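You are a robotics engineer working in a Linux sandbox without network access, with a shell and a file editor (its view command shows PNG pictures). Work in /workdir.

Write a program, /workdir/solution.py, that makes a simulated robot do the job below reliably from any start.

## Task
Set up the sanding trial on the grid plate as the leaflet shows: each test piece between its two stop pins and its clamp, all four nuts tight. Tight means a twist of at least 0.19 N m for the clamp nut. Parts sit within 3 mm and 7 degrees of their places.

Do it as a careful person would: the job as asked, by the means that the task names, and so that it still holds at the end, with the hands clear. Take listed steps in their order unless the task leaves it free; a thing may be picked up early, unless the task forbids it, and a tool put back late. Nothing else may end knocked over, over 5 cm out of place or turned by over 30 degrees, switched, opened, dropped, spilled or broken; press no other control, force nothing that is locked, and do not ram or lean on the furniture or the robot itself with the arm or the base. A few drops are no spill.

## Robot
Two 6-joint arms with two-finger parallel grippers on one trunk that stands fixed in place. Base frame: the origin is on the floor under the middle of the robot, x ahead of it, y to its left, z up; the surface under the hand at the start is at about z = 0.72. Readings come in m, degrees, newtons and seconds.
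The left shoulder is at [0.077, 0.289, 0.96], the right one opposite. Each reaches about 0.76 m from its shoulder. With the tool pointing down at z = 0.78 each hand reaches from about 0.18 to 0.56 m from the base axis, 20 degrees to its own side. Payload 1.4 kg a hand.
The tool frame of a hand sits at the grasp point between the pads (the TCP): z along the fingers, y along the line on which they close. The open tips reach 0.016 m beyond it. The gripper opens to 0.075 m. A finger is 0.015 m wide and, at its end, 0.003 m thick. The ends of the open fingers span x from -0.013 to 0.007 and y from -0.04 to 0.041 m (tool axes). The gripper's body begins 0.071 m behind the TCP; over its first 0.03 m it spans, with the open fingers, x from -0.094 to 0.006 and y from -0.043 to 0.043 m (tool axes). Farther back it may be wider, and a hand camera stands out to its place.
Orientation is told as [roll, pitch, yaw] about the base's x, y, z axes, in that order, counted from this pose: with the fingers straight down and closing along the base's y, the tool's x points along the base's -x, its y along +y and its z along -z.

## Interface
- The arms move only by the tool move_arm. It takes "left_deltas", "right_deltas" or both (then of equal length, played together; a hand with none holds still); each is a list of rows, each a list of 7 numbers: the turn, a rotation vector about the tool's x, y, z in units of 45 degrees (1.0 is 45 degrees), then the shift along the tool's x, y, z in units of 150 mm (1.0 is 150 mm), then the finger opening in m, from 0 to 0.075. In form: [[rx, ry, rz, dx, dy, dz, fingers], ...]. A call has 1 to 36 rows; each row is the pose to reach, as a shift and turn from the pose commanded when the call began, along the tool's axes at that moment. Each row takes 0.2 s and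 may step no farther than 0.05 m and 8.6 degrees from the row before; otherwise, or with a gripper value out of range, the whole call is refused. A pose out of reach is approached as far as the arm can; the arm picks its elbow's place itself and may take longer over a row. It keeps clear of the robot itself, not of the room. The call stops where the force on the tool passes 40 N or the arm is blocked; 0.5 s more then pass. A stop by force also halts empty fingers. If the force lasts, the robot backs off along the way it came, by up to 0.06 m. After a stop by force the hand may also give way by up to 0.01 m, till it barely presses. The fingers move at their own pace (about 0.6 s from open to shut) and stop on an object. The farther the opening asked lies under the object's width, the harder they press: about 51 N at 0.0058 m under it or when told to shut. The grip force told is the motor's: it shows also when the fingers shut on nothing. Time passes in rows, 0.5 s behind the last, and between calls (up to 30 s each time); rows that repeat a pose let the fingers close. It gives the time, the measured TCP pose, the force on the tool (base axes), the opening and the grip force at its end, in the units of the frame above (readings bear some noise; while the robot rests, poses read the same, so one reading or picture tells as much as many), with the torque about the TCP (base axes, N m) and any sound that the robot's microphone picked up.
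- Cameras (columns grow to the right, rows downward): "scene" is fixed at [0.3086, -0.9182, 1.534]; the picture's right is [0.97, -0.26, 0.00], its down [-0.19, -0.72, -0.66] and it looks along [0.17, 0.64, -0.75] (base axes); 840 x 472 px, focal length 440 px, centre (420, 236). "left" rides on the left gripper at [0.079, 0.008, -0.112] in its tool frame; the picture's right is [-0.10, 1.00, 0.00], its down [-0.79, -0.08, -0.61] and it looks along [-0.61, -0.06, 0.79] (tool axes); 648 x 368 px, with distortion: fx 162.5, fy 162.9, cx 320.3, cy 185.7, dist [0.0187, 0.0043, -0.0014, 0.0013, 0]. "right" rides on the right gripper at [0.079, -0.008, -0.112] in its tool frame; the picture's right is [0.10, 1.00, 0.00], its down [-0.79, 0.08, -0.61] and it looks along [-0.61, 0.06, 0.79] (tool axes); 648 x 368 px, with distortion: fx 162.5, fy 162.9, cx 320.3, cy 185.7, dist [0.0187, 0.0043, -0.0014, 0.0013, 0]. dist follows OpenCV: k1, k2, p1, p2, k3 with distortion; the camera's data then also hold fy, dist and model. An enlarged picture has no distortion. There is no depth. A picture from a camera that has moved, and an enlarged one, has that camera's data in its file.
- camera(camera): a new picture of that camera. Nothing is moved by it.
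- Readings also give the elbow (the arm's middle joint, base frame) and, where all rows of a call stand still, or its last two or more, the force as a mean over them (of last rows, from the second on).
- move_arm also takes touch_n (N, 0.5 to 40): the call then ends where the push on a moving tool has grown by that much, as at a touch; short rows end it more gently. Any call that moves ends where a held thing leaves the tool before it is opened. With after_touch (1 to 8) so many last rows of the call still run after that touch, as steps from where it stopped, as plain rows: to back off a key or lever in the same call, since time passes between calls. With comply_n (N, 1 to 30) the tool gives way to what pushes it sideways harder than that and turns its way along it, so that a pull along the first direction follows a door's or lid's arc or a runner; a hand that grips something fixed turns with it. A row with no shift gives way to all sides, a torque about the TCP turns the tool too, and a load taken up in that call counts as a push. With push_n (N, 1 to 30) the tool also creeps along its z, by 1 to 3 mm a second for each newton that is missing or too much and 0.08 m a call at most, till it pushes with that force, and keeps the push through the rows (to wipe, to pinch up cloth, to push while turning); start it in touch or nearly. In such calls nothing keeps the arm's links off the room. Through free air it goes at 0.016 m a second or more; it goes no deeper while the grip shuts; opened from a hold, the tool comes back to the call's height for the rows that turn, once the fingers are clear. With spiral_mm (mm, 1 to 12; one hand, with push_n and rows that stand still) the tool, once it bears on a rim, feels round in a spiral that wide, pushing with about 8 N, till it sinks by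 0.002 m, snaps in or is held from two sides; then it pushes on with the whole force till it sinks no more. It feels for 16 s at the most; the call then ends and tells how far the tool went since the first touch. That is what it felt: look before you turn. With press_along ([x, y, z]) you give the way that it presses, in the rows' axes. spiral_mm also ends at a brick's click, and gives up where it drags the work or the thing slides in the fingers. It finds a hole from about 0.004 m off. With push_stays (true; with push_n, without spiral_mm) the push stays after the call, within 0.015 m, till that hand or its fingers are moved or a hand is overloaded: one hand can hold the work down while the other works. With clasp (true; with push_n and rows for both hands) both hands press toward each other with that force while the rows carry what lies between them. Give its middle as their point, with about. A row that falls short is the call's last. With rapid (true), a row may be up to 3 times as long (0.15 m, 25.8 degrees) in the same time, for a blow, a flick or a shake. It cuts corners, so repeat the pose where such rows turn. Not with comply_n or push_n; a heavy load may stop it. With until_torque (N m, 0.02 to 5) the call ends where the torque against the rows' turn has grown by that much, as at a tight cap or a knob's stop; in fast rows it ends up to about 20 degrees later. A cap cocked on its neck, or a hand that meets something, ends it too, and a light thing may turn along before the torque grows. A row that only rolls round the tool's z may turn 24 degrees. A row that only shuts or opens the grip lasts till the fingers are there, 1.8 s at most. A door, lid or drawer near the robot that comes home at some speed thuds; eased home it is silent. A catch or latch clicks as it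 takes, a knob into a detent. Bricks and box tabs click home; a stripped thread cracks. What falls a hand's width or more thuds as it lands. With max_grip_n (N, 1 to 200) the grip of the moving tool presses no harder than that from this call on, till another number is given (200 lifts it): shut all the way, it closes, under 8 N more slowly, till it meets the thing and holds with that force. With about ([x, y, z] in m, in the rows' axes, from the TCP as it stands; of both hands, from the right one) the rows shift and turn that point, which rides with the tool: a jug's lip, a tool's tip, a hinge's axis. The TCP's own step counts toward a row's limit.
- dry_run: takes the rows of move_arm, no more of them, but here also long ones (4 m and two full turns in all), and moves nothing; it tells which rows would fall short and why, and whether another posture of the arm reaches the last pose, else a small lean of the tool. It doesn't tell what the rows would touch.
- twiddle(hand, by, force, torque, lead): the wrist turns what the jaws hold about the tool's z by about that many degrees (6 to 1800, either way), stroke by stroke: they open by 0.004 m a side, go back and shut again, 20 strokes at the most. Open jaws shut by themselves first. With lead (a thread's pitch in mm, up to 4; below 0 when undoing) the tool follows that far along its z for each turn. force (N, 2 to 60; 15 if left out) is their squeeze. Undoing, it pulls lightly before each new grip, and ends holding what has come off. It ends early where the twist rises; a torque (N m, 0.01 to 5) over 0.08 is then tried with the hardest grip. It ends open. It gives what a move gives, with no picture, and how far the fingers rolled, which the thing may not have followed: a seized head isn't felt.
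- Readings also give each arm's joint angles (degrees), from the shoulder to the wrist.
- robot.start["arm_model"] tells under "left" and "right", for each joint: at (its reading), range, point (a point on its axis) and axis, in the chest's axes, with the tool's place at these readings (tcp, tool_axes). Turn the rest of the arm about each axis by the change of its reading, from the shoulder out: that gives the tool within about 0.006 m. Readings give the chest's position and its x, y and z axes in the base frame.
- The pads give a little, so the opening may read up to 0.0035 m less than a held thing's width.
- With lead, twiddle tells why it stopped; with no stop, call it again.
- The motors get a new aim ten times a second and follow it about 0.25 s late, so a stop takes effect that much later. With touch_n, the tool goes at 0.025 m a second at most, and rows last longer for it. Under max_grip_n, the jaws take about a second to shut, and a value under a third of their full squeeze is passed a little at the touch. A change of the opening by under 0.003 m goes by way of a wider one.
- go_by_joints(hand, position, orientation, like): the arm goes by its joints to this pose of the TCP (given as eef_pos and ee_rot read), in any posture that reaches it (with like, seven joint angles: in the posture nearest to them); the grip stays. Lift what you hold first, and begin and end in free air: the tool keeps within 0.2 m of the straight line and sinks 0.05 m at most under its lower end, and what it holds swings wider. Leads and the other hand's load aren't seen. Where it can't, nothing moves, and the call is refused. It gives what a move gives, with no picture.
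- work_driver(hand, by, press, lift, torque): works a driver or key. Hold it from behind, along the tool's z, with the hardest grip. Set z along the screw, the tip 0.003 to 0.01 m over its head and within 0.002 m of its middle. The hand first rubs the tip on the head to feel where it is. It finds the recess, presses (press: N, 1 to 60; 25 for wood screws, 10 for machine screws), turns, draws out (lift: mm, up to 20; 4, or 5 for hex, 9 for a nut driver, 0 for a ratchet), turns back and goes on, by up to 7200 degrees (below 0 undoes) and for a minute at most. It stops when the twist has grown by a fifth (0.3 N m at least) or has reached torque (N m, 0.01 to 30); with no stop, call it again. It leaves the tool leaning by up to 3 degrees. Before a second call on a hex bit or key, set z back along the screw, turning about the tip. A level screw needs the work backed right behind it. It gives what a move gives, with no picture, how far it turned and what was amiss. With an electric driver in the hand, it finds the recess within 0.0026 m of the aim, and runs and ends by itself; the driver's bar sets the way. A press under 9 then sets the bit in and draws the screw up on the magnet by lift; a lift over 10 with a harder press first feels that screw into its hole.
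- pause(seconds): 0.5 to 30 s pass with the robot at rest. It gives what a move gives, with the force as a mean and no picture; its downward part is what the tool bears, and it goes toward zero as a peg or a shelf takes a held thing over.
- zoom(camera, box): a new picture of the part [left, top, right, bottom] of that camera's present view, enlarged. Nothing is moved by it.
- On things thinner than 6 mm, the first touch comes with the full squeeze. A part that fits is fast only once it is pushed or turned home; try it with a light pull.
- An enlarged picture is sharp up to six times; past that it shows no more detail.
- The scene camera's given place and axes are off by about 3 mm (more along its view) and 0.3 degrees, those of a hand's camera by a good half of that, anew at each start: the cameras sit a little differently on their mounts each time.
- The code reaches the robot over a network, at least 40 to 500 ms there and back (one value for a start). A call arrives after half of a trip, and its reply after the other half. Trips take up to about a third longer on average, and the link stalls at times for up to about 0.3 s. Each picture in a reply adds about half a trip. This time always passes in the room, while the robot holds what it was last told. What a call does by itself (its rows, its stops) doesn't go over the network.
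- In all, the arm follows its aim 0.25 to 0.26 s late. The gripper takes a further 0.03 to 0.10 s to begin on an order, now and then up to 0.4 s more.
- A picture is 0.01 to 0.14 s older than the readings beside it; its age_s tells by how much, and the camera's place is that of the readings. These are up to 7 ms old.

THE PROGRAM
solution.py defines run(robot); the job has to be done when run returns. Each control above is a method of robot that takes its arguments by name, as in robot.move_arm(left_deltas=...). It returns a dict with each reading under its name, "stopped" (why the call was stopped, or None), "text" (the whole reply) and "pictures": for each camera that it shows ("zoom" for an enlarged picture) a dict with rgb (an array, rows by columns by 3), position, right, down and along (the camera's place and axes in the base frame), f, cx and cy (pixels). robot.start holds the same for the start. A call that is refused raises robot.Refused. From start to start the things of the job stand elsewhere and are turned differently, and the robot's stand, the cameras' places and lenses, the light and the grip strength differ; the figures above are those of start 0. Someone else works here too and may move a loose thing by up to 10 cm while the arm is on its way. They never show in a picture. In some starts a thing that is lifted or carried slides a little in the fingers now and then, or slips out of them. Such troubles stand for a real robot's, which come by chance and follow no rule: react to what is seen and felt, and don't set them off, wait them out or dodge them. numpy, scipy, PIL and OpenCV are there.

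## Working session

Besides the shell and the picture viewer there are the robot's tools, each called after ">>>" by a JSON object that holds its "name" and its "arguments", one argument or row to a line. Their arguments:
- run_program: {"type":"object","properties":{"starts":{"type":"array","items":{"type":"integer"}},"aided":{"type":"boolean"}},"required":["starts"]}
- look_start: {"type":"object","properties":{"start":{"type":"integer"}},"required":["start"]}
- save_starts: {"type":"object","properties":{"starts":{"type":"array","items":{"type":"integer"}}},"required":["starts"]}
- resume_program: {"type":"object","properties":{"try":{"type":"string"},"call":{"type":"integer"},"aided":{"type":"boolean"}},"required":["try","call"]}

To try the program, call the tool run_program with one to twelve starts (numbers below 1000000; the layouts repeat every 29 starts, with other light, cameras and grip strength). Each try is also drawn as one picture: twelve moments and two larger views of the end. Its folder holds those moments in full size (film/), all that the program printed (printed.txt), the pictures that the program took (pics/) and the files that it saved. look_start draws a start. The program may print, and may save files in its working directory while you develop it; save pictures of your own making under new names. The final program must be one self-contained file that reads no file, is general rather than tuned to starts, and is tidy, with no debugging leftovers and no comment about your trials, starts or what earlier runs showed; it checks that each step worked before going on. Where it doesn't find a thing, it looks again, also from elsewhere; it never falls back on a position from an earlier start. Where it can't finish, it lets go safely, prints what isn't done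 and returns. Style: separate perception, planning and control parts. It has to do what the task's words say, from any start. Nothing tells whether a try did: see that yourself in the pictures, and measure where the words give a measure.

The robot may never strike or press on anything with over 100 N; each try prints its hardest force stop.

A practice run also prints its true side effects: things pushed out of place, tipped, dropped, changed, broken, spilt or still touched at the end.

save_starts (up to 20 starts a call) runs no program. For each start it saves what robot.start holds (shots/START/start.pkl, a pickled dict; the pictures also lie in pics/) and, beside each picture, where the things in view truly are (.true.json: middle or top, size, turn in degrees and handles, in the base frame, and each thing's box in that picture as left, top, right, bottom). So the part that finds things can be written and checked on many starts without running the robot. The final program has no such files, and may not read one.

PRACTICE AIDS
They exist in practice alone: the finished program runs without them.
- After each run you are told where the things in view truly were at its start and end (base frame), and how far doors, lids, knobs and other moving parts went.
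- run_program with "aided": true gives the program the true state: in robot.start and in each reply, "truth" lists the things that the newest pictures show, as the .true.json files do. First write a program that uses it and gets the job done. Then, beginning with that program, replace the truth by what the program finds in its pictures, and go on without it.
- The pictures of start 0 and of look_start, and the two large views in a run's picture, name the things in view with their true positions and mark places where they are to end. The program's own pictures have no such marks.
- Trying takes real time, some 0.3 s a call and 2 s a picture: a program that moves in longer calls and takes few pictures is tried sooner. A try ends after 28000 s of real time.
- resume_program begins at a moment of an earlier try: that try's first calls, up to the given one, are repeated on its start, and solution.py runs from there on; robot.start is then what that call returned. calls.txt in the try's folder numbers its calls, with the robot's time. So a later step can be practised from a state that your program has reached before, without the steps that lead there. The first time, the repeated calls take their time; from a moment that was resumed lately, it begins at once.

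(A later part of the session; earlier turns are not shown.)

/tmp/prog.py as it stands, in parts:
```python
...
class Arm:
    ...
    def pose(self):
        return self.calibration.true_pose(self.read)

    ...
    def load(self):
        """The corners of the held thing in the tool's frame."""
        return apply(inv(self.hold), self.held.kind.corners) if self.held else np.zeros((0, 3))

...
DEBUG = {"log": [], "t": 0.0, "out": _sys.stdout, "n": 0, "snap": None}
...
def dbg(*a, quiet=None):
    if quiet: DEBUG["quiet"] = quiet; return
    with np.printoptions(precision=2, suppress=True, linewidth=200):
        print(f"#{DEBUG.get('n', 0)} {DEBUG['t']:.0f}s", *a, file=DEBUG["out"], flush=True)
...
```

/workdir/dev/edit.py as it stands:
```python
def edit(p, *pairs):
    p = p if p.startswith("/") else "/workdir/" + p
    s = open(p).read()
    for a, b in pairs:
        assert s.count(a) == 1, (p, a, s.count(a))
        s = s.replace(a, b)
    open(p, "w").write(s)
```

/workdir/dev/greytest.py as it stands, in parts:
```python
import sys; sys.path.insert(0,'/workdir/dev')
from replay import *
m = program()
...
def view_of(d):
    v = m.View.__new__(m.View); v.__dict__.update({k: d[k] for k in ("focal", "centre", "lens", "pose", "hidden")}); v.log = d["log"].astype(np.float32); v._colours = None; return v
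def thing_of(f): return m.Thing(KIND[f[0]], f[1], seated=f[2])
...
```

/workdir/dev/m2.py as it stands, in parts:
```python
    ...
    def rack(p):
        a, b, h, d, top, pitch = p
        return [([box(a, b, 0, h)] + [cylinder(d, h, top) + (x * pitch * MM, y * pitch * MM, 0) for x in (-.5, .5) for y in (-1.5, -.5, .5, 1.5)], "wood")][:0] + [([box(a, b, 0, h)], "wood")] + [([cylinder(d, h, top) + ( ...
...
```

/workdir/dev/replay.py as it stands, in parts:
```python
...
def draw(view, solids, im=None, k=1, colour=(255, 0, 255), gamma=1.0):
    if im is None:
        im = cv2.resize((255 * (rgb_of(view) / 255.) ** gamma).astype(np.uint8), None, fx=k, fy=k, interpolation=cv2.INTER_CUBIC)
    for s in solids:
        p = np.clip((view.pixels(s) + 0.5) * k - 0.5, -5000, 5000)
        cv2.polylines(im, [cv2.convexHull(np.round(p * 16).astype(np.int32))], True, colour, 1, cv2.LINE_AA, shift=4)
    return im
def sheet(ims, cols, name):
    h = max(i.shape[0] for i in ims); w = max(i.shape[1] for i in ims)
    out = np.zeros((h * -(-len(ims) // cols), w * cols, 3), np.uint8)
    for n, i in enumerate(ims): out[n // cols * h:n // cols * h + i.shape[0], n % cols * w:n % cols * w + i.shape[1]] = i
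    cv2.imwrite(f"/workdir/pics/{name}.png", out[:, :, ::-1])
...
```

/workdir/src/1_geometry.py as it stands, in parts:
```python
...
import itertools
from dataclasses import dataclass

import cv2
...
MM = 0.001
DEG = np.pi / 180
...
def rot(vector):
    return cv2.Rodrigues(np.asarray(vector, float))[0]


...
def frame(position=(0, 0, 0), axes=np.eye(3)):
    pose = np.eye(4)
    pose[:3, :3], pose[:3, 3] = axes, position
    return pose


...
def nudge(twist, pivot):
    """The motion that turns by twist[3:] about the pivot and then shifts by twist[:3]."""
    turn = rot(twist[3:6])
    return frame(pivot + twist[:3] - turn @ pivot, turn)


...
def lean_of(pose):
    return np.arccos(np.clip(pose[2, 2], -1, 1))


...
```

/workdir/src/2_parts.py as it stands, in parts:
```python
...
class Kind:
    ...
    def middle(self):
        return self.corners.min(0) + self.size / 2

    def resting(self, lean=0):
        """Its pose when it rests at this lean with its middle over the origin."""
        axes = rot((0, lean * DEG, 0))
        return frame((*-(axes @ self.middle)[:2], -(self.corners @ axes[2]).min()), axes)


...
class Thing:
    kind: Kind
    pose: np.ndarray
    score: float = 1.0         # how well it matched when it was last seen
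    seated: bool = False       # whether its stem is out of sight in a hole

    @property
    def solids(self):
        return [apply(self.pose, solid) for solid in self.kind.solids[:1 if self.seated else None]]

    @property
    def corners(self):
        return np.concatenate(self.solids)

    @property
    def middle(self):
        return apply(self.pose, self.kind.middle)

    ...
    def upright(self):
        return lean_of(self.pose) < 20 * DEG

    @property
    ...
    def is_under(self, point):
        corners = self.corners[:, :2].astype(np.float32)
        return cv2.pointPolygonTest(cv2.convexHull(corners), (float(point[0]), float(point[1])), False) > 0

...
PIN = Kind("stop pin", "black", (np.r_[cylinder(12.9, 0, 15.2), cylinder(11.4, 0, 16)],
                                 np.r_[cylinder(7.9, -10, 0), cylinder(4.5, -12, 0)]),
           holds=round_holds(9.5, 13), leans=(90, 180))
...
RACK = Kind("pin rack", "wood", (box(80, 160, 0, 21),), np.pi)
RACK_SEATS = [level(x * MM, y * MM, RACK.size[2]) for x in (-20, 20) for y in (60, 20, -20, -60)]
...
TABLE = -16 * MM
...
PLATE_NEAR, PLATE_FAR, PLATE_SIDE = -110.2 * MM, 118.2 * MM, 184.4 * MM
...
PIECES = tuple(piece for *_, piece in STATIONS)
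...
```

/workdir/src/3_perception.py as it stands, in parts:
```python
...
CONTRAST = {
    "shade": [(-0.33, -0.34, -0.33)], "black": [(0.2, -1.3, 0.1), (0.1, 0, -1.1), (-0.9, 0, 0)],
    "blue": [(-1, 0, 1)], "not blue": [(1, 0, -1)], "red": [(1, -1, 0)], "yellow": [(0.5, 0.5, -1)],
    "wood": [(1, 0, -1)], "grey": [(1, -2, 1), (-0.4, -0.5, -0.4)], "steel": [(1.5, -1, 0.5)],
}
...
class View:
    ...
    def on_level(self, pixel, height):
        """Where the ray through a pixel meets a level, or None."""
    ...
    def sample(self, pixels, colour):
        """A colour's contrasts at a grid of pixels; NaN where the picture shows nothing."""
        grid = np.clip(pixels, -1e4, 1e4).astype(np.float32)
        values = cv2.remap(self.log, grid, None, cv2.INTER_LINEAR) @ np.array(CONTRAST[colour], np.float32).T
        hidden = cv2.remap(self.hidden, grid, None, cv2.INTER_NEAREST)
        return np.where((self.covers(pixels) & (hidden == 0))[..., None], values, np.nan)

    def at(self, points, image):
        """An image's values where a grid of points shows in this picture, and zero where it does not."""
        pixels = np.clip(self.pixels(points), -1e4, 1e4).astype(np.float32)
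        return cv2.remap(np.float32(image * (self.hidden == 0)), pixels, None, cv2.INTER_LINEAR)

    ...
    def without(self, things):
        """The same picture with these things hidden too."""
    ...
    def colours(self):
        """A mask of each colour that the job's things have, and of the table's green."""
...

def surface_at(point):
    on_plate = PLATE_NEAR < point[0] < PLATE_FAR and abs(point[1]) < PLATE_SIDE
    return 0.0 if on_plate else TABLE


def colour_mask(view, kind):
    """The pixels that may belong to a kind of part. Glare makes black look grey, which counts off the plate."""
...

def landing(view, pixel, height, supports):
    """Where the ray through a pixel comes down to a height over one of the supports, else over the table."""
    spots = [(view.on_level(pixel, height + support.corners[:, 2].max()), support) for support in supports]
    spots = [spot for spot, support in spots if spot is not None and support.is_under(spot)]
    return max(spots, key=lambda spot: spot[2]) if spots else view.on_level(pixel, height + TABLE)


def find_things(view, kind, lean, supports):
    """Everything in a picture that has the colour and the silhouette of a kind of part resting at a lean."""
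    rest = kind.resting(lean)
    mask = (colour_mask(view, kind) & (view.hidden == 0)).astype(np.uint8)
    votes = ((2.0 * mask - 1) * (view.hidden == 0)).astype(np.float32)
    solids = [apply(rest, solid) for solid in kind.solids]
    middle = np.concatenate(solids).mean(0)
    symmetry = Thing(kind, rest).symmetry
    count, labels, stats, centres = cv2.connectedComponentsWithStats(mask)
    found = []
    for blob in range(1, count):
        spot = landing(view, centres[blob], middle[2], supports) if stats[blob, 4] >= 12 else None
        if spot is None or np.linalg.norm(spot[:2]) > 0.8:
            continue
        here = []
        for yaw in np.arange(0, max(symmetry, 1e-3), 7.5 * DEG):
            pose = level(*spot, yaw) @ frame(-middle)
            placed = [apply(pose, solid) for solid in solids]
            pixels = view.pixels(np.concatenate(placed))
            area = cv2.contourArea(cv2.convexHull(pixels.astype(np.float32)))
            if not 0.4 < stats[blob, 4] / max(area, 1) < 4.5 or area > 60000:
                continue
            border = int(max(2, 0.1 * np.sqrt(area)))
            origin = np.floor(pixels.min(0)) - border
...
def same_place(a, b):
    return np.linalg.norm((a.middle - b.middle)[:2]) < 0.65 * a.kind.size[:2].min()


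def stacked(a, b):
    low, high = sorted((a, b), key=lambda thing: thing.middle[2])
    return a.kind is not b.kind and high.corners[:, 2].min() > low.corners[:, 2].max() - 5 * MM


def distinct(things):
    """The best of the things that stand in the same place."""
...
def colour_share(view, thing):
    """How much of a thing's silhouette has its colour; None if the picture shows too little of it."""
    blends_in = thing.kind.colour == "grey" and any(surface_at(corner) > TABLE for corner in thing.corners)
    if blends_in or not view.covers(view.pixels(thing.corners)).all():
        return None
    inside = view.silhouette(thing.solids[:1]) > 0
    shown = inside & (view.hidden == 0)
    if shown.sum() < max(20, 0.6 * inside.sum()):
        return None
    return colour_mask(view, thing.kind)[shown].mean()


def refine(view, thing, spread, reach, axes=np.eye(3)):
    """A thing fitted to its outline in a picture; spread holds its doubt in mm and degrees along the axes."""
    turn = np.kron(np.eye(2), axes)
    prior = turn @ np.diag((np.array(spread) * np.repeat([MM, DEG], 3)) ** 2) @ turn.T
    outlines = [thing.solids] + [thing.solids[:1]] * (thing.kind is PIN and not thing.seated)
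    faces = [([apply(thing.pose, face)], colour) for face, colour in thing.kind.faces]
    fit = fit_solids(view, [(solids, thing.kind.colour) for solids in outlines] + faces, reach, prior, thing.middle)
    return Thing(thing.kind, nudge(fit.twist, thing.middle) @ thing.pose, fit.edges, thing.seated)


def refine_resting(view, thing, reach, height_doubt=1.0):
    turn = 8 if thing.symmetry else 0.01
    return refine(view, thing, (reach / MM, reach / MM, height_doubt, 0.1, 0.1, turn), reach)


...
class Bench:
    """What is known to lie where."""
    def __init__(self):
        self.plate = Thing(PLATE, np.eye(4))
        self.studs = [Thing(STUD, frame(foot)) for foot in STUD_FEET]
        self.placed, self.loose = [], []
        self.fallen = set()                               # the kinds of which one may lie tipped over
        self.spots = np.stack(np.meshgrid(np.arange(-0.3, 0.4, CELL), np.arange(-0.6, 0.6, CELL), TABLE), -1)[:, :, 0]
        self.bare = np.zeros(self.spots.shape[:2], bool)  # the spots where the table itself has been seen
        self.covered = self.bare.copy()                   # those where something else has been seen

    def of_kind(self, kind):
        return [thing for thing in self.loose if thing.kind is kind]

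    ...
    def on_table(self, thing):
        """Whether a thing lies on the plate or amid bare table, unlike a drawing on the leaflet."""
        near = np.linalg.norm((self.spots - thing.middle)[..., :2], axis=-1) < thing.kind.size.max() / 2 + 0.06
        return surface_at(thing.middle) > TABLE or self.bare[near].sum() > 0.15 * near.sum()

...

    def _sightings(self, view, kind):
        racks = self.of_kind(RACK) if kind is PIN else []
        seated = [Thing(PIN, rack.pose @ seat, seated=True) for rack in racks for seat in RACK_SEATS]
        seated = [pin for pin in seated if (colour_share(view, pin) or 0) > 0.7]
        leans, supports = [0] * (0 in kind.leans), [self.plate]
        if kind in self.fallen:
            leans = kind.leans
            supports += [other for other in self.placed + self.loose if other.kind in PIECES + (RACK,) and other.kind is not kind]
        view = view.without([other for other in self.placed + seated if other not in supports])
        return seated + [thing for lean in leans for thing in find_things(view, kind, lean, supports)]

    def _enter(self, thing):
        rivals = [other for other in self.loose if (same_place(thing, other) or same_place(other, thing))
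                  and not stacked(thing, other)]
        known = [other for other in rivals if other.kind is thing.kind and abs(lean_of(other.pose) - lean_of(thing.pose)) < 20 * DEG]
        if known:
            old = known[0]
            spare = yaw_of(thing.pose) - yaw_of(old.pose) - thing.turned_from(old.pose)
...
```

```bash
cd /workdir && sed -n 612,735p runs/035_start13/dbg.txt | grep -v 'move miss\|plate\|knows' | sed 's/  */ /g' | cut -c1-200; echo; grep -E 'leg|slipped|closed|lifted' runs/034_start11/dbg.txt | sed -n '/#4[0-9][0-9]/p' | sed 's/  */ /g' | cut -c1-150
```

```text
#499 542s measured clamp [-0.19 0.4 0. 0.15 -0.06 -0.18] 0.82
#499 542s STEP clamp B
#499 542s leg right final cost 2.8 tilts [-10, -10] yaws 4 0 width 27 41
#504 547s spot [-0.72 -0.24 1.54 0.09 0.03 -0.23] 0.85 z -14.4
#506 549s spot [-0.09 0.47 -0.67 0.12 -0.07 0.09] 0.87 z -15.1
#507 550s settle [-0.22 0.29 0.74 0.01 -0.45 -0.22] [ 1.4 -1.9 1. ]
#508 550s spot [ 0.37 -0.28 0.14 0.06 -0.07 -0.26] 0.89 z -15.0
#509 552s closed 0.0277 [ 0.2 -0.6 1.2]
#510 552s hold [-1.09 0.08 0.7 -0.23 -1.29 -0.46] 0.86
#511 555s >> move_arm ['stopped in row 12 (right hand): the held thing left the tool; the commanded pose is now the measured one']
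#512 556s !! the clamp slipped out of the fingers
#512 556s STEP clamp B
#515 559s leg right final cost 4.0 tilts [-10, -10] yaws 14 0 width 27 41
#520 562s spot [-0.36 -0.25 1.01 0.13 0.02 0.24] 0.91 z -15.0
#522 565s spot [-0.45 0.13 -0.14 0.14 -0.04 -0.05] 0.87 z -15.1
#523 566s settle [ 0.41 0.18 0.27 0.11 -0.15 -0.3 ] [0.5 0. 0.5]
#524 566s spot [ 0.22 0.16 -0.07 0.12 -0.08 0.01] 0.9 z -15.2
#525 568s closed 0.0266 [0.2 0.6 1.4]
#526 568s hold [-1.1 -0.02 1.27 0.27 -1.13 -0.45] 0.91
#527 570s >> move_arm ['stopped in row 9 (right hand): the held thing left the tool; the commanded pose is now the measured one']
#528 572s !! the clamp slipped out of the fingers
#528 572s STEP clamp B
#531 575s leg right final cost 5.2 tilts [-10, -10] yaws 15 0 width 27 41
#536 581s spot [-0.28 -0.22 0.81 0.14 -0.02 0.06] 0.91 z -15.2
#538 583s spot [ 0.04 -0.43 0. 0.15 0.01 0.01] 0.83 z -15.2
#539 584s settle [ 2.89 -0.62 0.58 -0.07 -0.74 -0.19] [-0.7 1. 0.9]
#540 586s settle [-0.82 0.45 0.58 0.13 0.16 0.09] [-0.6 0. -0.4]
#541 586s spot [ 0.27 0.67 0.3 0.1 -0.07 -0.08] 0.89 z -14.9
#542 587s closed 0.0269 [0.5 0.1 0.4]
#543 587s hold [-1.33 -0.02 1.82 0.59 -1.08 -0.46] 0.92
#544 591s lifted 0.0269 [-0.6 0.8 -1.3]
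#547 594s hold [-0.12 0.15 0.09 -0.6 0.89 -0.52] 0.88
#549 596s line up 7 [ 4.42 0.26 -6.51 0.1 -0.23 -0.2 ] [ 2.3 -0.4 1.8]
#551 597s line up 3 [ 5.03 0.83 -2.01 0.38 -0.61 -0.02] [-1.8 -2. 3.3]
#553 598s line up 0 [ 1.63 0.93 0.84 0.1 -0.05 -0.03] [-0.1 0.3 -0.1]
#555 600s line up -0.7 [ 1.2 0.55 0.77 0.08 -0.02 -0.03] [-2. -0.4 -0.5]
#557 601s line up 7 [ 0.67 -1.13 -7.28 -0.27 0.51 -0.03] [ 0.9 0.3 -2.1]
#559 602s line up 3 [ 4.15 -0.01 -3.53 -0.03 0.12 -0.07] [0. 0.1 1.1]
#561 604s line up 0 [ 0.96 0.05 0.34 0.12 -0.2 -0.14] [-2. -1.3 0.7]
#562 606s sink 12 [-0.47 0.39 12.51 -0.02 0.11 0.17] [ 0.6 -0.7 1.1]
#563 608s sink -3 [-0.42 0.41 0.27 0.08 0.01 0.23] [-0.7 -0.6 3.9]
#568 613s measured clamp [-0.6 0.42 0.31 0.08 -0.05 -0.41] 0.89
#568 613s STEP clamp C
#568 613s leg right final cost 2.7 tilts [-10, -10] yaws -5 0 width 27 41
#573 618s spot [-0.65 -0.06 1.5 0.08 -0. 0.01] 0.87 z -14.5
#575 620s spot [ 0.65 -0.06 -0.5 0.06 -0.07 -0.01] 0.91 z -15.0
#576 621s settle [ 1.74 -1.81 0.61 -0.13 -0.29 -0.13] [-1.3 -0.5 1.7]
#577 622s settle [ 0.45 -0.94 0.52 -0.04 -0.09 0.19] [-2.7 3.7 2.1]
#578 622s spot [-0.55 0.28 -0.23 0.03 -0.04 0.04] 0.84 z -15.2
#579 624s closed 0.0274 [-0.4 0.9 0.9]
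#580 624s hold [-0.29 0.01 1.84 -0.02 -1.28 -0.14] 0.84
#581 628s >> move_arm ['stopped in row 14 (right hand): the held thing left the tool; the commanded pose is now the measured one']
#582 629s !! the clamp slipped out of the fingers
#582 629s STEP clamp C
#584 632s leg right final cost 4.1 tilts [-10, -10] yaws -4 0 width 27 41
#589 638s spot [-0.37 -0.25 0.93 0.08 -0.03 -0.43] 0.94 z -15.0
#591 640s spot [ 1.47 -0.38 0.24 0.08 -0.07 0.18] 0.88 z -14.8
#592 642s settle [ 0.79 -2.12 -0.19 -0.11 -0.29 -0.03] [-1.3 0.2 1.5]
#593 643s settle [-0.13 -0.73 1.1 -0.19 0.19 -0.16] [-0.9 0.8 0.2]
#594 643s spot [-0.47 0.46 -0.03 0.06 -0.05 0.03] 0.89 z -14.8
#595 644s closed 0.0274 [ 0.7 0.6 -0.5]
#596 644s hold [-1.33 -0.02 1.59 0.05 -1.3 -0.34] 0.85

#406 471s leg right final cost 0.1 tilts [0, 0] yaws -14 0 width 31 45
#418 484s closed 0.0314 [-0.7 0.1 0.7]
#421 489s !! the clamp slipped out of the fingers
#423 491s leg right final cost 1.3 tilts [0, 0] yaws -18 0 width 31 45
#433 499s closed 0.0309 [-0.5 -0.5 -0.4]
#435 503s lifted 0.0309 [-4.6 2.7 -1.3]
#437 507s !! the clamp slipped out of the fingers
#443 517s leg right final cost 2.6 tilts [0, 0] yaws 0 0 width 31 45
#453 527s closed 0.0312 [1. 0. 0.]
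#455 531s lifted 0.0312 [-0.3 -0.9 -1. ]
#473 549s leg right final cost 0.3 tilts [0, 0] yaws 17 0 width 31 45
#483 560s closed 0.0295 [ 0.2 -0.4 2.4]
#485 564s lifted 0.0294 [ 0.9 -1. -1.1]
```

```bash
cd /workdir && cat /tmp/a.txt /tmp/b.txt; cat > /tmp/e1.py <<'EOF'
import sys; sys.path.insert(0,'/workdir/dev')
from edit import edit
edit('src/1_geometry.py',
 ("from dataclasses import dataclass\n", "from dataclasses import dataclass, replace\n"),
)
edit('src/2_parts.py',
 ('''    def resting(self, lean=0):
        """Its pose when it rests at this lean with its middle over the origin."""
        axes = rot((0, lean * DEG, 0))
        return frame((*-(axes @ self.middle)[:2], -(self.corners @ axes[2]).min()), axes)
''', '''    def resting(self, axes=np.eye(3)):
        """Its pose when it touches a level, so turned, with its middle over the origin."""
        return frame((*-(axes @ self.middle)[:2], -(self.corners @ axes[2]).min()), axes)

    @property
    def rests(self):
        return [self.resting(rot((0, lean * DEG, 0))) for lean in self.leans]
'''),
 ('''    seated: bool = False       # whether its stem is out of sight in a hole
''', '''    seated: bool = False       # whether its stem is out of sight in a hole
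    askew: bool = False        # whether it has fallen so that it leans or lies on something
'''),
 ('''        return lean_of(self.pose) < 20 * DEG
''', '''        return lean_of(self.pose) < 20 * DEG and not self.askew
'''),
)
edit('src/3_perception.py',
 ('''def surface_at(point):
    on_plate = PLATE_NEAR < point[0] < PLATE_FAR and abs(point[1]) < PLATE_SIDE
    return 0.0 if on_plate else TABLE
''', '''def surface_at(points):
    x, y = points[..., 0], points[..., 1]
    return np.where((PLATE_NEAR < x) & (x < PLATE_FAR) & (np.abs(y) < PLATE_SIDE), 0.0, TABLE)
'''),
 ('''def landing(view, pixel, height, supports):
    """Where the ray through a pixel comes down to a height over one of the supports, else over the table."""
    spots = [(view.on_level(pixel, height + support.corners[:, 2].max()), support) for support in supports]
    spots = [spot for spot, support in spots if spot is not None and support.is_under(spot)]
    return max(spots, key=lambda spot: spot[2]) if spots else view.on_level(pixel, height + TABLE)


def find_things(view, kind, lean, supports):
    """Everything in a picture that has the colour and the silhouette of a kind of part resting at a lean."""
    rest = kind.resting(lean)
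''', '''def landing(view, pixel, height):
    """Where the ray through a pixel comes down to a height over the plate, else over the table."""
    spot = view.on_level(pixel, height)
    return spot if spot is None or surface_at(spot) > TABLE else view.on_level(pixel, height + TABLE)


def find_things(view, kind):
    """Everything in a picture that has the colour and the silhouette of an upright part of a kind."""
    rest = kind.resting()
'''),
 ('''    symmetry = Thing(kind, rest).symmetry
''', ''),
 ("landing(view, centres[blob], middle[2], supports)", "landing(view, centres[blob], middle[2])"),
 ("np.arange(0, max(symmetry, 1e-3), 7.5 * DEG)", "np.arange(0, max(kind.symmetry, 1e-3), 7.5 * DEG)"),
 ('''def stacked(a, b):
    low, high = sorted((a, b), key=lambda thing: thing.middle[2])
    return a.kind is not b.kind and high.corners[:, 2].min() > low.corners[:, 2].max() - 5 * MM


''', ''),
 ('''thing.kind.colour == "grey" and any(surface_at(corner) > TABLE for corner in thing.corners)''',
  '''thing.kind.colour == "grey" and surface_at(thing.corners).max() > TABLE'''),
 ('''    return Thing(thing.kind, nudge(fit.twist, thing.middle) @ thing.pose, fit.edges, thing.seated)
''', '''    return replace(thing, pose=nudge(fit.twist, thing.middle) @ thing.pose, score=fit.edges)
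'''),
 ('''    turn = 8 if thing.symmetry else 0.01
    return refine(view, thing, (reach / MM, reach / MM, height_doubt, 0.1, 0.1, turn), reach)
''', '''    lean, turn = 2 if thing.askew else 0.1, 8 if thing.symmetry else 0.01
    return refine(view, thing, (reach / MM, reach / MM, height_doubt, lean, lean, turn), reach)


class Search:
    """Looks in several pictures at once for a thing that may lie anyhow."""
    COMPASS = np.array([np.cos(np.arange(24) * 15 * DEG), np.sin(np.arange(24) * 15 * DEG)])

    def __init__(self, views, kind):
        self.kind, self.corners = kind, kind.corners[::1 + len(kind.corners) // 90]
        self.views = [(view, np.float32(view.colours()["grey"] if kind.colour == "grey" else colour_mask(view, kind)))
                      for view in views]
        self.random = np.random.default_rng(0)

    def _corners_at(self, poses):
        return self.corners @ poses[:, :3, :3].swapaxes(1, 2) + poses[:, None, :3, 3]

    def scores(self, poses):
        """How much of the outline at each pose has the thing's colour inside it and something else outside."""
        matched, shown = 0.0, 0.3
        for view, mask in self.views:
            pixels = view.pixels(self._corners_at(poses))
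            hull = np.take_along_axis(pixels, (pixels @ self.COMPASS).argmax(1)[..., None], 1)
            runs = np.repeat(np.roll(hull, -1, 1) - hull, 4, 1)
            lengths = np.linalg.norm(runs, axis=-1) + 1e-9
            points = np.repeat(hull, 4, 1) + runs * np.tile([0.1, 0.37, 0.63, 0.9], 24)[:, None]
            outward = 1.5 * runs[..., ::-1] * (1, -1) / lengths[..., None]
            drop = (view.sample(points - outward, self.kind.colour) - view.sample(points + outward, self.kind.colour)).max(-1)
            inside = cv2.remap(mask, np.float32(np.clip(points - outward, -1e4, 1e4)), None, cv2.INTER_LINEAR)
            weights = np.isfinite(drop) * lengths / lengths.sum(1, keepdims=True)
            full = 0.7 if self.kind.vivid else 0.3
            matched = matched + (weights * inside * (0.25 + 0.75 * np.clip(np.nan_to_num(drop) / full, 0, 1))).sum(1)
            shown = shown + weights.sum(1)
        return matched / shown

    def _shaken(self, poses, size, askew):
        """The poses moved at random, and then set on the table or the plate or, if askew, kept from sinking in."""
        twists = self.random.normal(size=(len(poses), 6)) * self.random.uniform(0, size, (len(poses), 1))
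        twists *= (1, 1, askew, askew, askew, 1)
        turns = Rotation.from_rotvec(3 * twists[:, 3:] / self.kind.size.max()).as_matrix()
        middles = poses[:, :3, :3] @ self.kind.middle + poses[:, :3, 3] + twists[:, :3]
        poses = poses.copy()
        poses[:, :3, :3] = turns @ poses[:, :3, :3]
        poses[:, :3, 3] = middles - poses[:, :3, :3] @ self.kind.middle
        corners = self._corners_at(poses)
        sunk = ((surface_at(corners) if askew else surface_at(middles[:, None])) - corners[..., 2]).max(1)
        poses[:, 2, 3] += np.maximum(sunk - 2 * MM, 0) if askew else sunk
        return poses

    def _climb(self, poses, askew):
        poses = self._shaken(poses, 5 * MM, askew)
        scores = self.scores(poses)
        for count, size in zip(np.geomspace(200, 4, 40).astype(int), np.geomspace(12 * MM, 1.5 * MM, 40)):
            kept = np.argsort(-scores)[:count]
            young = self._shaken(np.repeat(poses[kept], 1000 // count, 0), size, askew)
            family = np.concatenate([poses[kept, None], young.reshape(count, -1, 4, 4)], 1)
            merits = np.c_[scores[kept], self.scores(young).reshape(count, -1)]
            poses, scores = family[np.arange(count), merits.argmax(1)], merits.max(1)
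        return Thing(self.kind, poses[scores.argmax()], float(scores.max()), askew=askew)

    def best(self, spots):
        """The likeliest thing over one of these spots, or None; one that rests on a level is preferred."""
        points = spots[:, None] + np.array([0, 0, 0.015]) * np.arange(0.5, 4)[:, None]
        coloured = np.sum([view.at(points, mask) for view, mask in self.views], 0)
        points = points[coloured > max(0.5, 0.6 * coloured.max())]
        if not len(points):
            return None
        starts = np.tile(np.eye(4), (2, 8000, 1, 1))
        yaws = Rotation.from_rotvec(self.random.uniform(0, 2 * np.pi, (8000, 1)) * (0, 0, 1)).as_matrix()
        starts[..., :3, :3] = yaws @ self.random.choice(self.kind.rests, 8000)[:, :3, :3]
        starts[1, ::2, :3, :3] = Rotation.random(4000, self.random).as_matrix()
        starts[..., :3, 3] = self.random.choice(points, 8000) - starts[..., :3, :3] @ self.kind.middle
        resting, askew = self._climb(starts[0], False), self._climb(starts[1], True)
        dbg("   search", self.kind.name, *[x for t in (resting, askew) for x in (np.round(t.middle / MM), round(lean_of(t.pose) / DEG), round(t.score, 2))])
        if askew.kind.symmetry and askew.pose[2, 2] < 0:
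            askew.pose = askew.pose @ nudge(np.r_[0, 0, 0, np.pi, 0, 0], self.kind.middle)
        return askew if askew.score > resting.score + 0.06 else resting
'''),
 ('''        self.fallen = set()                               # the kinds of which one may lie tipped over
''', ''),
 ('''    def _sightings(self, view, kind):
        racks = self.of_kind(RACK) if kind is PIN else []
        seated = [Thing(PIN, rack.pose @ seat, seated=True) for rack in racks for seat in RACK_SEATS]
        seated = [pin for pin in seated if (colour_share(view, pin) or 0) > 0.7]
        leans, supports = [0] * (0 in kind.leans), [self.plate]
        if kind in self.fallen:
            leans = kind.leans
            supports += [other for other in self.placed + self.loose if other.kind in PIECES + (RACK,) and other.kind is not kind]
        view = view.without([other for other in self.placed + seated if other not in supports])
        return seated + [thing for lean in leans for thing in find_things(view, kind, lean, supports)]

    def _enter(self, thing):
        rivals = [other for other in self.loose if (same_place(thing, other) or same_place(other, thing))
                  and not stacked(thing, other)]
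        known = [other for other in rivals if other.kind is thing.kind and abs(lean_of(other.pose) - lean_of(thing.pose)) < 20 * DEG]
        if known:
''', '''    def search(self, views, kind, point, radius):
        """A thing of a kind that is not yet known, however it lies near a point, or None."""
        alike = [other for other in self.studs + self.placed + self.loose
                 if other.kind.colour == kind.colour or not (other.kind.vivid or kind.vivid)]
        near = np.linalg.norm((self.spots - point)[..., :2], axis=-1) < radius
        open_ground = cv2.dilate(np.uint8(self.bare), np.ones((7, 7))) | (surface_at(self.spots) > TABLE)
        thing = Search([view.without(alike) for view in views], kind).best(self.spots[near & (open_ground > 0)])
        return thing if thing and thing.score > 0.55 and self.on_table(thing) else None

    def _sightings(self, view, kind):
        if kind is not PIN:
            return find_things(view.without(self.placed), kind)
        seated = [Thing(PIN, rack.pose @ seat, seated=True) for rack in self.of_kind(RACK) for seat in RACK_SEATS]
        return [pin for pin in seated if (colour_share(view, pin) or 0) > 0.7]

    def _enter(self, thing):
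        rivals = [other for other in self.loose if (same_place(thing, other) or same_place(other, thing))
                  and {thing.kind, other.kind} != {PIN, RACK}]
        known = [other for other in rivals if other.kind is thing.kind]
        if not all(other.upright for other in rivals):
            return
        if known:
'''),
)
EOF
python3 /tmp/e1.py && cat > dev/searchtest.py <<'EOF'
import sys, time; sys.path.insert(0,'/workdir/dev')
from greytest import *
m.DEBUG["out"] = sys.stdout
ims = []
def show(views, things, label):
    row = []
    for v in views[:3]:
        c = v.pixels(things[0].middle) if things else np.array([324, 150]); k = 2
        im = draw(v, [], k=k, gamma=.75)
        for t in things: draw(v, t.solids, im, k=k, colour=(255, 0, 255) if t.askew else (255, 255, 0))
        x, y = np.clip(c * k - (150, 120), 0, (648 * k - 300, 368 * k - 240)).astype(int)
        row.append(im[y:y + 240, x:x + 300].copy())
    row += [np.zeros((240, 300, 3), np.uint8)] * (3 - len(row))
    cv2.putText(row[0], label, (3, 18), 0, 0.55, (0, 255, 255), 2); ims.append(np.concatenate(row, 1))
for spec in sys.argv[1:]:
    run, _, pick = spec.partition(":")
    if run.startswith("grey"):
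        data = pickle.load(open(f"/workdir/dev/{run}.pkl", "rb"))
        d = [data[int(i)] for i in pick.split(",")]
        b = m.Bench(); things = [thing_of(t) for t in d[-1][1]]; g = [t for t in things if t.kind is m.PRIMED][0]; b.placed = [t for t in things if t is not g]; b.bare[:] = True
        views = [view_of(x[0]) for x in d]; t0 = time.time(); t = b.search(views, m.PRIMED, g.middle + (0.03, 0.03, 0), 0.2)
        print(run, "true", np.round(g.middle / m.MM), round(time.time() - t0, 1), "s"); show(views, [t] * bool(t), run); continue
    for c in pickle.load(open(f"/workdir/dev/loss_{run}.pkl", "rb")):
        lost = thing_of(c["lost"])
        if pick and not any(p == str(c["call"]) or p in lost.kind.name for p in pick.split(",")) or not c["views"]: continue
        b = m.Bench(); b.placed = [thing_of(t) for t in c["placed"]]; b.loose = [thing_of(t) for t in c["loose"]]; b.bare, b.covered = c["bare"], c["covered"]
        b.loose = [t for t in b.loose if not (t.kind is lost.kind and m.same_place(t, lost))]
        views = [view_of(d) for d in c["views"]]; t0 = time.time(); m.DEBUG["n"] = c["call"]
        t = b.search(views, lost.kind, lost.middle, 0.2)
        print("      ", run, c["call"], len(views), "views", round(time.time() - t0, 1), "s", t and ("askew" if t.askew else "resting"))
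        show(views, [t] * bool(t), f"{c['call']} {lost.kind.name[:6]} " + (f"{t.score:.2f} {m.lean_of(t.pose) / m.DEG:.0f}" if t else "none"))
sheet(ims, 2 if len(ims) > 4 else 1, "show")
EOF
OMP_NUM_THREADS=1 python3 dev/searchtest.py 035_start13 035_start8 grey_035_start13:1,2 grey_035_start8:0,1
```

```text
stop
035_start8 [(424, 'brass test piece', 2)] 14
stop
035_start13 [(513, 'clamp', 2), (529, 'clamp', 2), (582, 'clamp', 2)] 17
#513 0s    search clamp [   0. -243.  -11.] 0 0.82 [   0. -243.  -11.] 4 0.83
       035_start13 513 2 views 3.2 s resting
#529 0s    search clamp [  -3. -243.  -11.] 0 0.82 [  -3. -243.  -12.] 3 0.82
       035_start13 529 2 views 3.8 s resting
#582 0s    search clamp [-164. -374.  -11.] 0 0.78 [-164. -374.  -11.] 5 0.78
       035_start13 582 2 views 3.8 s resting
#424 0s    search brass test piece [-28. -48.  14.] 0 0.46 [-27. -51.  28.] 121 0.56
       035_start8 424 2 views 4.5 s askew
#424 0s    search primed test piece [ 6. 47. 14.] 0 0.54 [ 6. 35. 24.] 10 0.58
grey_035_start13 true [ 8. 47. 14.] 5.0 s
#424 0s    search primed test piece [ 6. 45. 14.] 0 0.56 [ 40. -49.  26.] 153 0.6
grey_035_start8 true [ 8. 48. 14.] 6.8 s
```

```bash
cd /workdir && cat /tmp/a.txt /tmp/b.txt; ps aux | grep losses | grep -v grep | cut -c1-150; tail -1 /tmp/l.txt | cut -c1-100; grep -n "class Search" src/3_perception.py
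```

```text
stop
035_start8 [(424, 'brass test piece', 2)] 14
033_start0 [(50, 'stop pin', 2), (104, 'stop pin', 2), (178, 'stop pin', 2), (261, 'stop pin', 3), (344, 'stop pin', 0), (344, 'stop pin', 0), (344, 'stop pin', 0), (344, 'stop pin', 0), (344, 'stop pin', 0), (344, 'stop pin', 1), (360, 'stop pin', 2), (400, 'stop pin', 3), (430, 'stop pin', 2), (519, 'stop pin', 3), (538, 'stop pin', 3), (579, 'stop pin', 3), (663, 'beech test piece', 3), (717, 'primed test piece', 2), (768, 'brass test piece', 2), (820, 'lacquered test piece', 2), (824, 'lacquered test piece', 2), (828, 'lacquered test piece', 2), (832, 'lacquered test piece', 2), (836, 'lacquered test piece', 2), (840, 'lacquered test piece', 2), (844, 'lacquered test piece', 2), (848, 'lacquered test piece', 2), (852, 'lacquered test piece', 3), (890, 'beech test piece', 2), (1088, 'lacquered test piece', 2), (1166, 'clamp', 2), (1214, 'clamp', 2), (1262, 'clamp', 2), (1314, 'clamp', 2), (1381, 'nut', 3), (1571, 'nut', 2), (1689, 'nut', 2), (1758, 'nut', 2)] 40
stop
035_start0 [(356, 'primed test piece', 2)] 14
stop
035_start13 [(513, 'clamp', 2), (529, 'clamp', 2), (582, 'clamp', 2)] 17
033_start9 [(55, 'stop pin', 2), (168, 'stop pin', 2), (215, 'stop pin', 3), (270, 'stop pin', 3), (374, 'stop pin', 3), (420, 'stop pin', 3), (442, 'stop pin', 2), (452, 'stop pin', 3), (458, 'stop pin', 3), (734, 'stop pin', 2), (805, 'beech test piece', 1), (807, 'beech test piece', 1), (809, 'beech test piece', 1), (811, 'beech test piece', 1), (813, 'beech test piece', 1), (815, 'beech test piece', 1), (817, 'beech test piece', 1), (819, 'beech test piece', 1), (821, 'beech test piece', 2), (840, 'primed test piece', 2), (890, 'brass test piece', 2), (942, 'lacquered test piece', 2), (991, 'beech test piece', 1), (993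, 'beech test piece', 1), (995, 'beech test piece', 1), (997, 'beech test piece', 1), (999, 'beech test piece', 1), (1001, 'beech test piece', 1), (1003, 'beech test piece', 1), (1005, 'beech test piece', 1), (1007, 'beech test piece', 3), (1027, 'beech test piece', 1), (1029, 'beech test piece', 1), (1031, 'beech test piece', 1), (1033, 'beech test piece', 1), (1035, 'beech test piece', 1), (1037, 'beech test piece', 1), (1039, 'beech test piece', 1), (1041, 'beech test piece', 1), (1043, 'beech test piece', 3), (1064, 'beech test piece', 1), (1066, 'beech test piece', 1), (1068, 'beech test piece', 1), (1070, 'beech test piece', 1), (1072, 'beech test piece', 1), (1074, 'beech test piece', 1), (1076, 'beech test piece', 1), (1078, 'beech test piece', 1), (1080, 'beech test piece', 2), (1100, 'clamp', 2), (1157, 'clamp', 3), (1182, 'clamp', 3), (1247, 'clamp', 3), (1269, 'clamp', 3), (1330, 'clamp', 1), (1332, 'clamp', 1), (1334, 'clamp', 1), (1336, 'clamp', 1), (1338, 'clamp', 1), (1340, 'clamp', 1), (1342, 'clamp', 1), (1344, 'clamp', 3), (1399, 'beech test piece', 3), (1551, 'clamp', 1), (1553, 'clamp', 1), (1555, 'clamp', 1), (1557, 'clamp', 1), (1559, 'clamp', 1), (1561, 'clamp', 1), (1563, 'clamp', 1), (1565, 'clamp', 1), (1567, 'clamp', 3), (1758, 'clamp', 1), (1760, 'clamp', 1), (1762, 'clamp', 1), (1764, 'clamp', 1), (1766, 'clamp', 1), (1768, 'clamp', 1), (1770, 'clamp', 1), (1772, 'clamp', 1), (1774, 'clamp', 3), (1930, 'clamp', 3), (1955, 'clamp', 1), (1957, 'clamp', 1), (1959, 'clamp', 1), (1961, 'clamp', 1), (1963, 'clamp', 1), (1965, 'clamp', 1), (1967, 'clamp', 1), (1969, 'clamp', 1), (1971, 'clamp', 2), (1989, 'nut', 3), (2100, 'nut', 3), (2159, 'nut', 3), (2300, 'nut', 3)] 40
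stop
034_start1 [] 23
stop
034_start10 [(612, 'primed test piece', 2)] 14
stop
034_start11 [(421, 'clamp', 2), (437, 'clamp', 3)] 30
#898 1339s       stroke False 0.5 [-0.49  1.19 -0.02 -0.18  0.26] [ 1.1 -1.9  2.4] 0.0231
450:class Search:
```

View /workdir/pics/show.png

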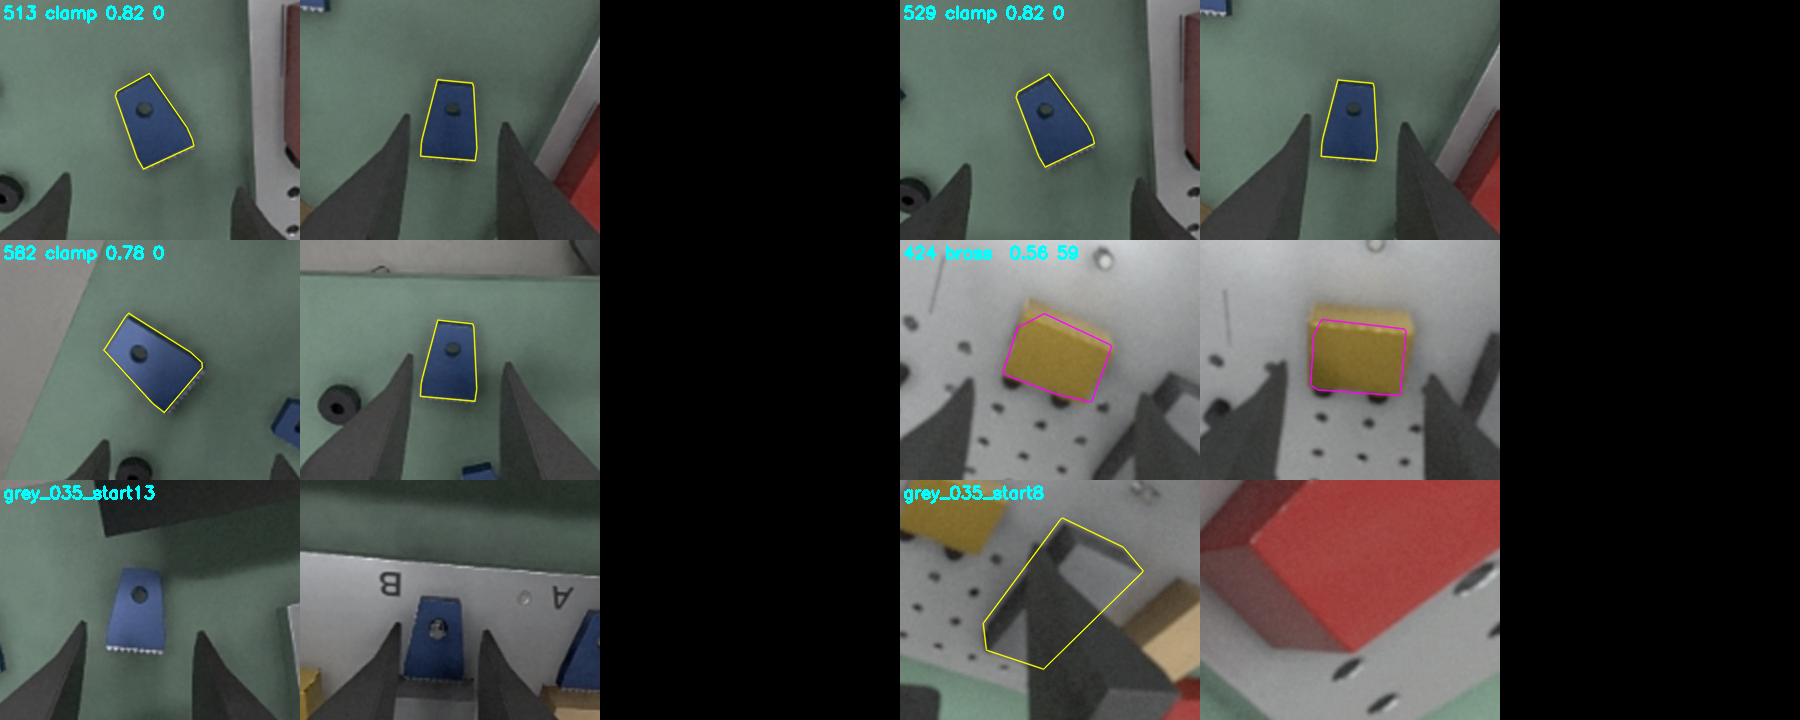

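```bash
cd /workdir && cat > /tmp/e2.py <<'EOF'
import sys; sys.path.insert(0,'/workdir/dev')
from edit import edit
edit('src/3_perception.py',
 ('''    def __init__(self, views, kind):
        self.kind, self.corners = kind, kind.corners[::1 + len(kind.corners) // 90]
        self.views = [(view, np.float32(view.colours()["grey"] if kind.colour == "grey" else colour_mask(view, kind)))
                      for view in views]
        self.random = np.random.default_rng(0)
''', '''    def __init__(self, views, kind, known):
        self.kind, self.corners = kind, kind.corners[::1 + len(kind.corners) // 90]
        self.random = np.random.default_rng(0)
        alike = [thing for thing in known if thing.kind.colour == kind.colour or not (thing.kind.vivid or kind.vivid)]
        self.views = []
        for view in views:
            mask = view.colours()["grey"] if kind.colour == "grey" else colour_mask(view, kind)
            if kind.vivid:
                tinged = cv2.GaussianBlur(view.log, (0, 0), 0.7) @ CONTRAST[kind.colour][0] > 0.35
                mask = mask | (tinged & (view.without(known).hidden == 0))
            self.views.append((view.without(alike), np.float32(mask)))
'''),
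 ('''            outward = 1.5 * runs[..., ::-1] * (1, -1) / lengths[..., None]
            drop = (view.sample(points - outward, self.kind.colour) - view.sample(points + outward, self.kind.colour)).max(-1)
            inside = cv2.remap(mask, np.float32(np.clip(points - outward, -1e4, 1e4)), None, cv2.INTER_LINEAR)
            weights = np.isfinite(drop) * lengths / lengths.sum(1, keepdims=True)
            full = 0.7 if self.kind.vivid else 0.3
            matched = matched + (weights * inside * (0.25 + 0.75 * np.clip(np.nan_to_num(drop) / full, 0, 1))).sum(1)
            shown = shown + weights.sum(1)
''', '''            outward = 2 * runs[..., ::-1] * (1, -1) / lengths[..., None]
            inner, outer = (np.float32(np.clip(points + side * outward, -1e4, 1e4)) for side in (-1, 1))
            drop = (view.sample(inner, self.kind.colour) - view.sample(outer, self.kind.colour)).max(-1)
            inside, outside = (cv2.remap(mask, grid, None, cv2.INTER_LINEAR) for grid in (inner, outer))
            edge = np.clip(np.nan_to_num(drop) / 0.3, 0, 1) * (1 - 0.7 * outside * self.kind.vivid)
            weights = np.isfinite(drop) * lengths / lengths.sum(1, keepdims=True)
            matched, shown = matched + (weights * inside * (0.25 + 0.75 * edge)).sum(1), shown + weights.sum(1)
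'''),
 ('''        alike = [other for other in self.studs + self.placed + self.loose
                 if other.kind.colour == kind.colour or not (other.kind.vivid or kind.vivid)]
        near =''', '''        near ='''),
 ("Search([view.without(alike) for view in views], kind).best(", "Search(views, kind, self.studs + self.placed + self.loose).best("),
)
EOF
python3 /tmp/e2.py; OMP_NUM_THREADS=1 python3 dev/searchtest.py 035_start8 035_start0 034_start10 033_start0:663,717,820,1166,1314 033_start9:805,840,1157,1269,1399,1100
```

```text
#424 0s    search brass test piece [-26. -48.  14.] 0 0.86 [-26. -47.  13.] 2 0.87
       035_start8 424 2 views 2.5 s resting
#356 0s    search primed test piece [ 2. 50. 14.] 0 0.73 [ 2. 52. 20.] 17 0.76
       035_start0 356 2 views 3.8 s resting
#612 0s    search primed test piece [ 4. 42. 14.] 0 0.69 [ 4. 42. 22.] 6 0.73
       034_start10 612 2 views 4.3 s resting
#663 0s    search beech test piece [-142.  264.   -2.] 0 0.49 [-140.  263.   -3.] 2 0.5
       033_start0 663 3 views 4.5 s None
#717 0s    search primed test piece [-86. 362.  -2.] 0 0.85 [-87. 362.  -1.] 2 0.85
       033_start0 717 2 views 3.8 s resting
#820 0s    search lacquered test piece [ 17. -42.  14.] 0 0.53 [ 15. -46.  32.] 30 0.86
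       033_start0 820 2 views 2.6 s askew
#1166 0s    search clamp [-120. -266.  -11.] 0 0.87 [-120. -266.   -7.] 13 0.87
       033_start0 1166 2 views 2.1 s resting
#1314 0s    search clamp [ -56. -250.  -11.] 0 0.87 [ -55. -250.   -8.] 8 0.87
       033_start0 1314 2 views 2.1 s resting
#805 0s    search beech test piece [-32. 214.  -2.] 0 0.69 [-30. 211.   6.] 24 0.75
       033_start9 805 1 views 1.3 s resting
#840 0s    search primed test piece [-63. 283.  -2.] 0 0.76 [-63. 283.  -1.] 1 0.76
       033_start9 840 2 views 3.4 s resting
#1100 0s    search clamp [-94.  11.   5.] 0 0.87 [-95.  10.   6.] 6 0.87
       033_start9 1100 2 views 2.0 s resting
#1157 0s    search clamp [ -76. -123.    5.] 0 0.6 [ -78. -123.   14.] 41 0.91
       033_start9 1157 3 views 3.0 s askew
#1269 0s    search clamp [ -77. -124.    5.] 0 0.64 [ -78. -123.   14.] 42 0.9
       033_start9 1269 3 views 3.0 s askew
#1399 0s    search beech test piece [-12. 251.  -2.] 0 0.5 [-12. 240.   9.] 85 0.89
       033_start9 1399 3 views 3.3 s askew
```

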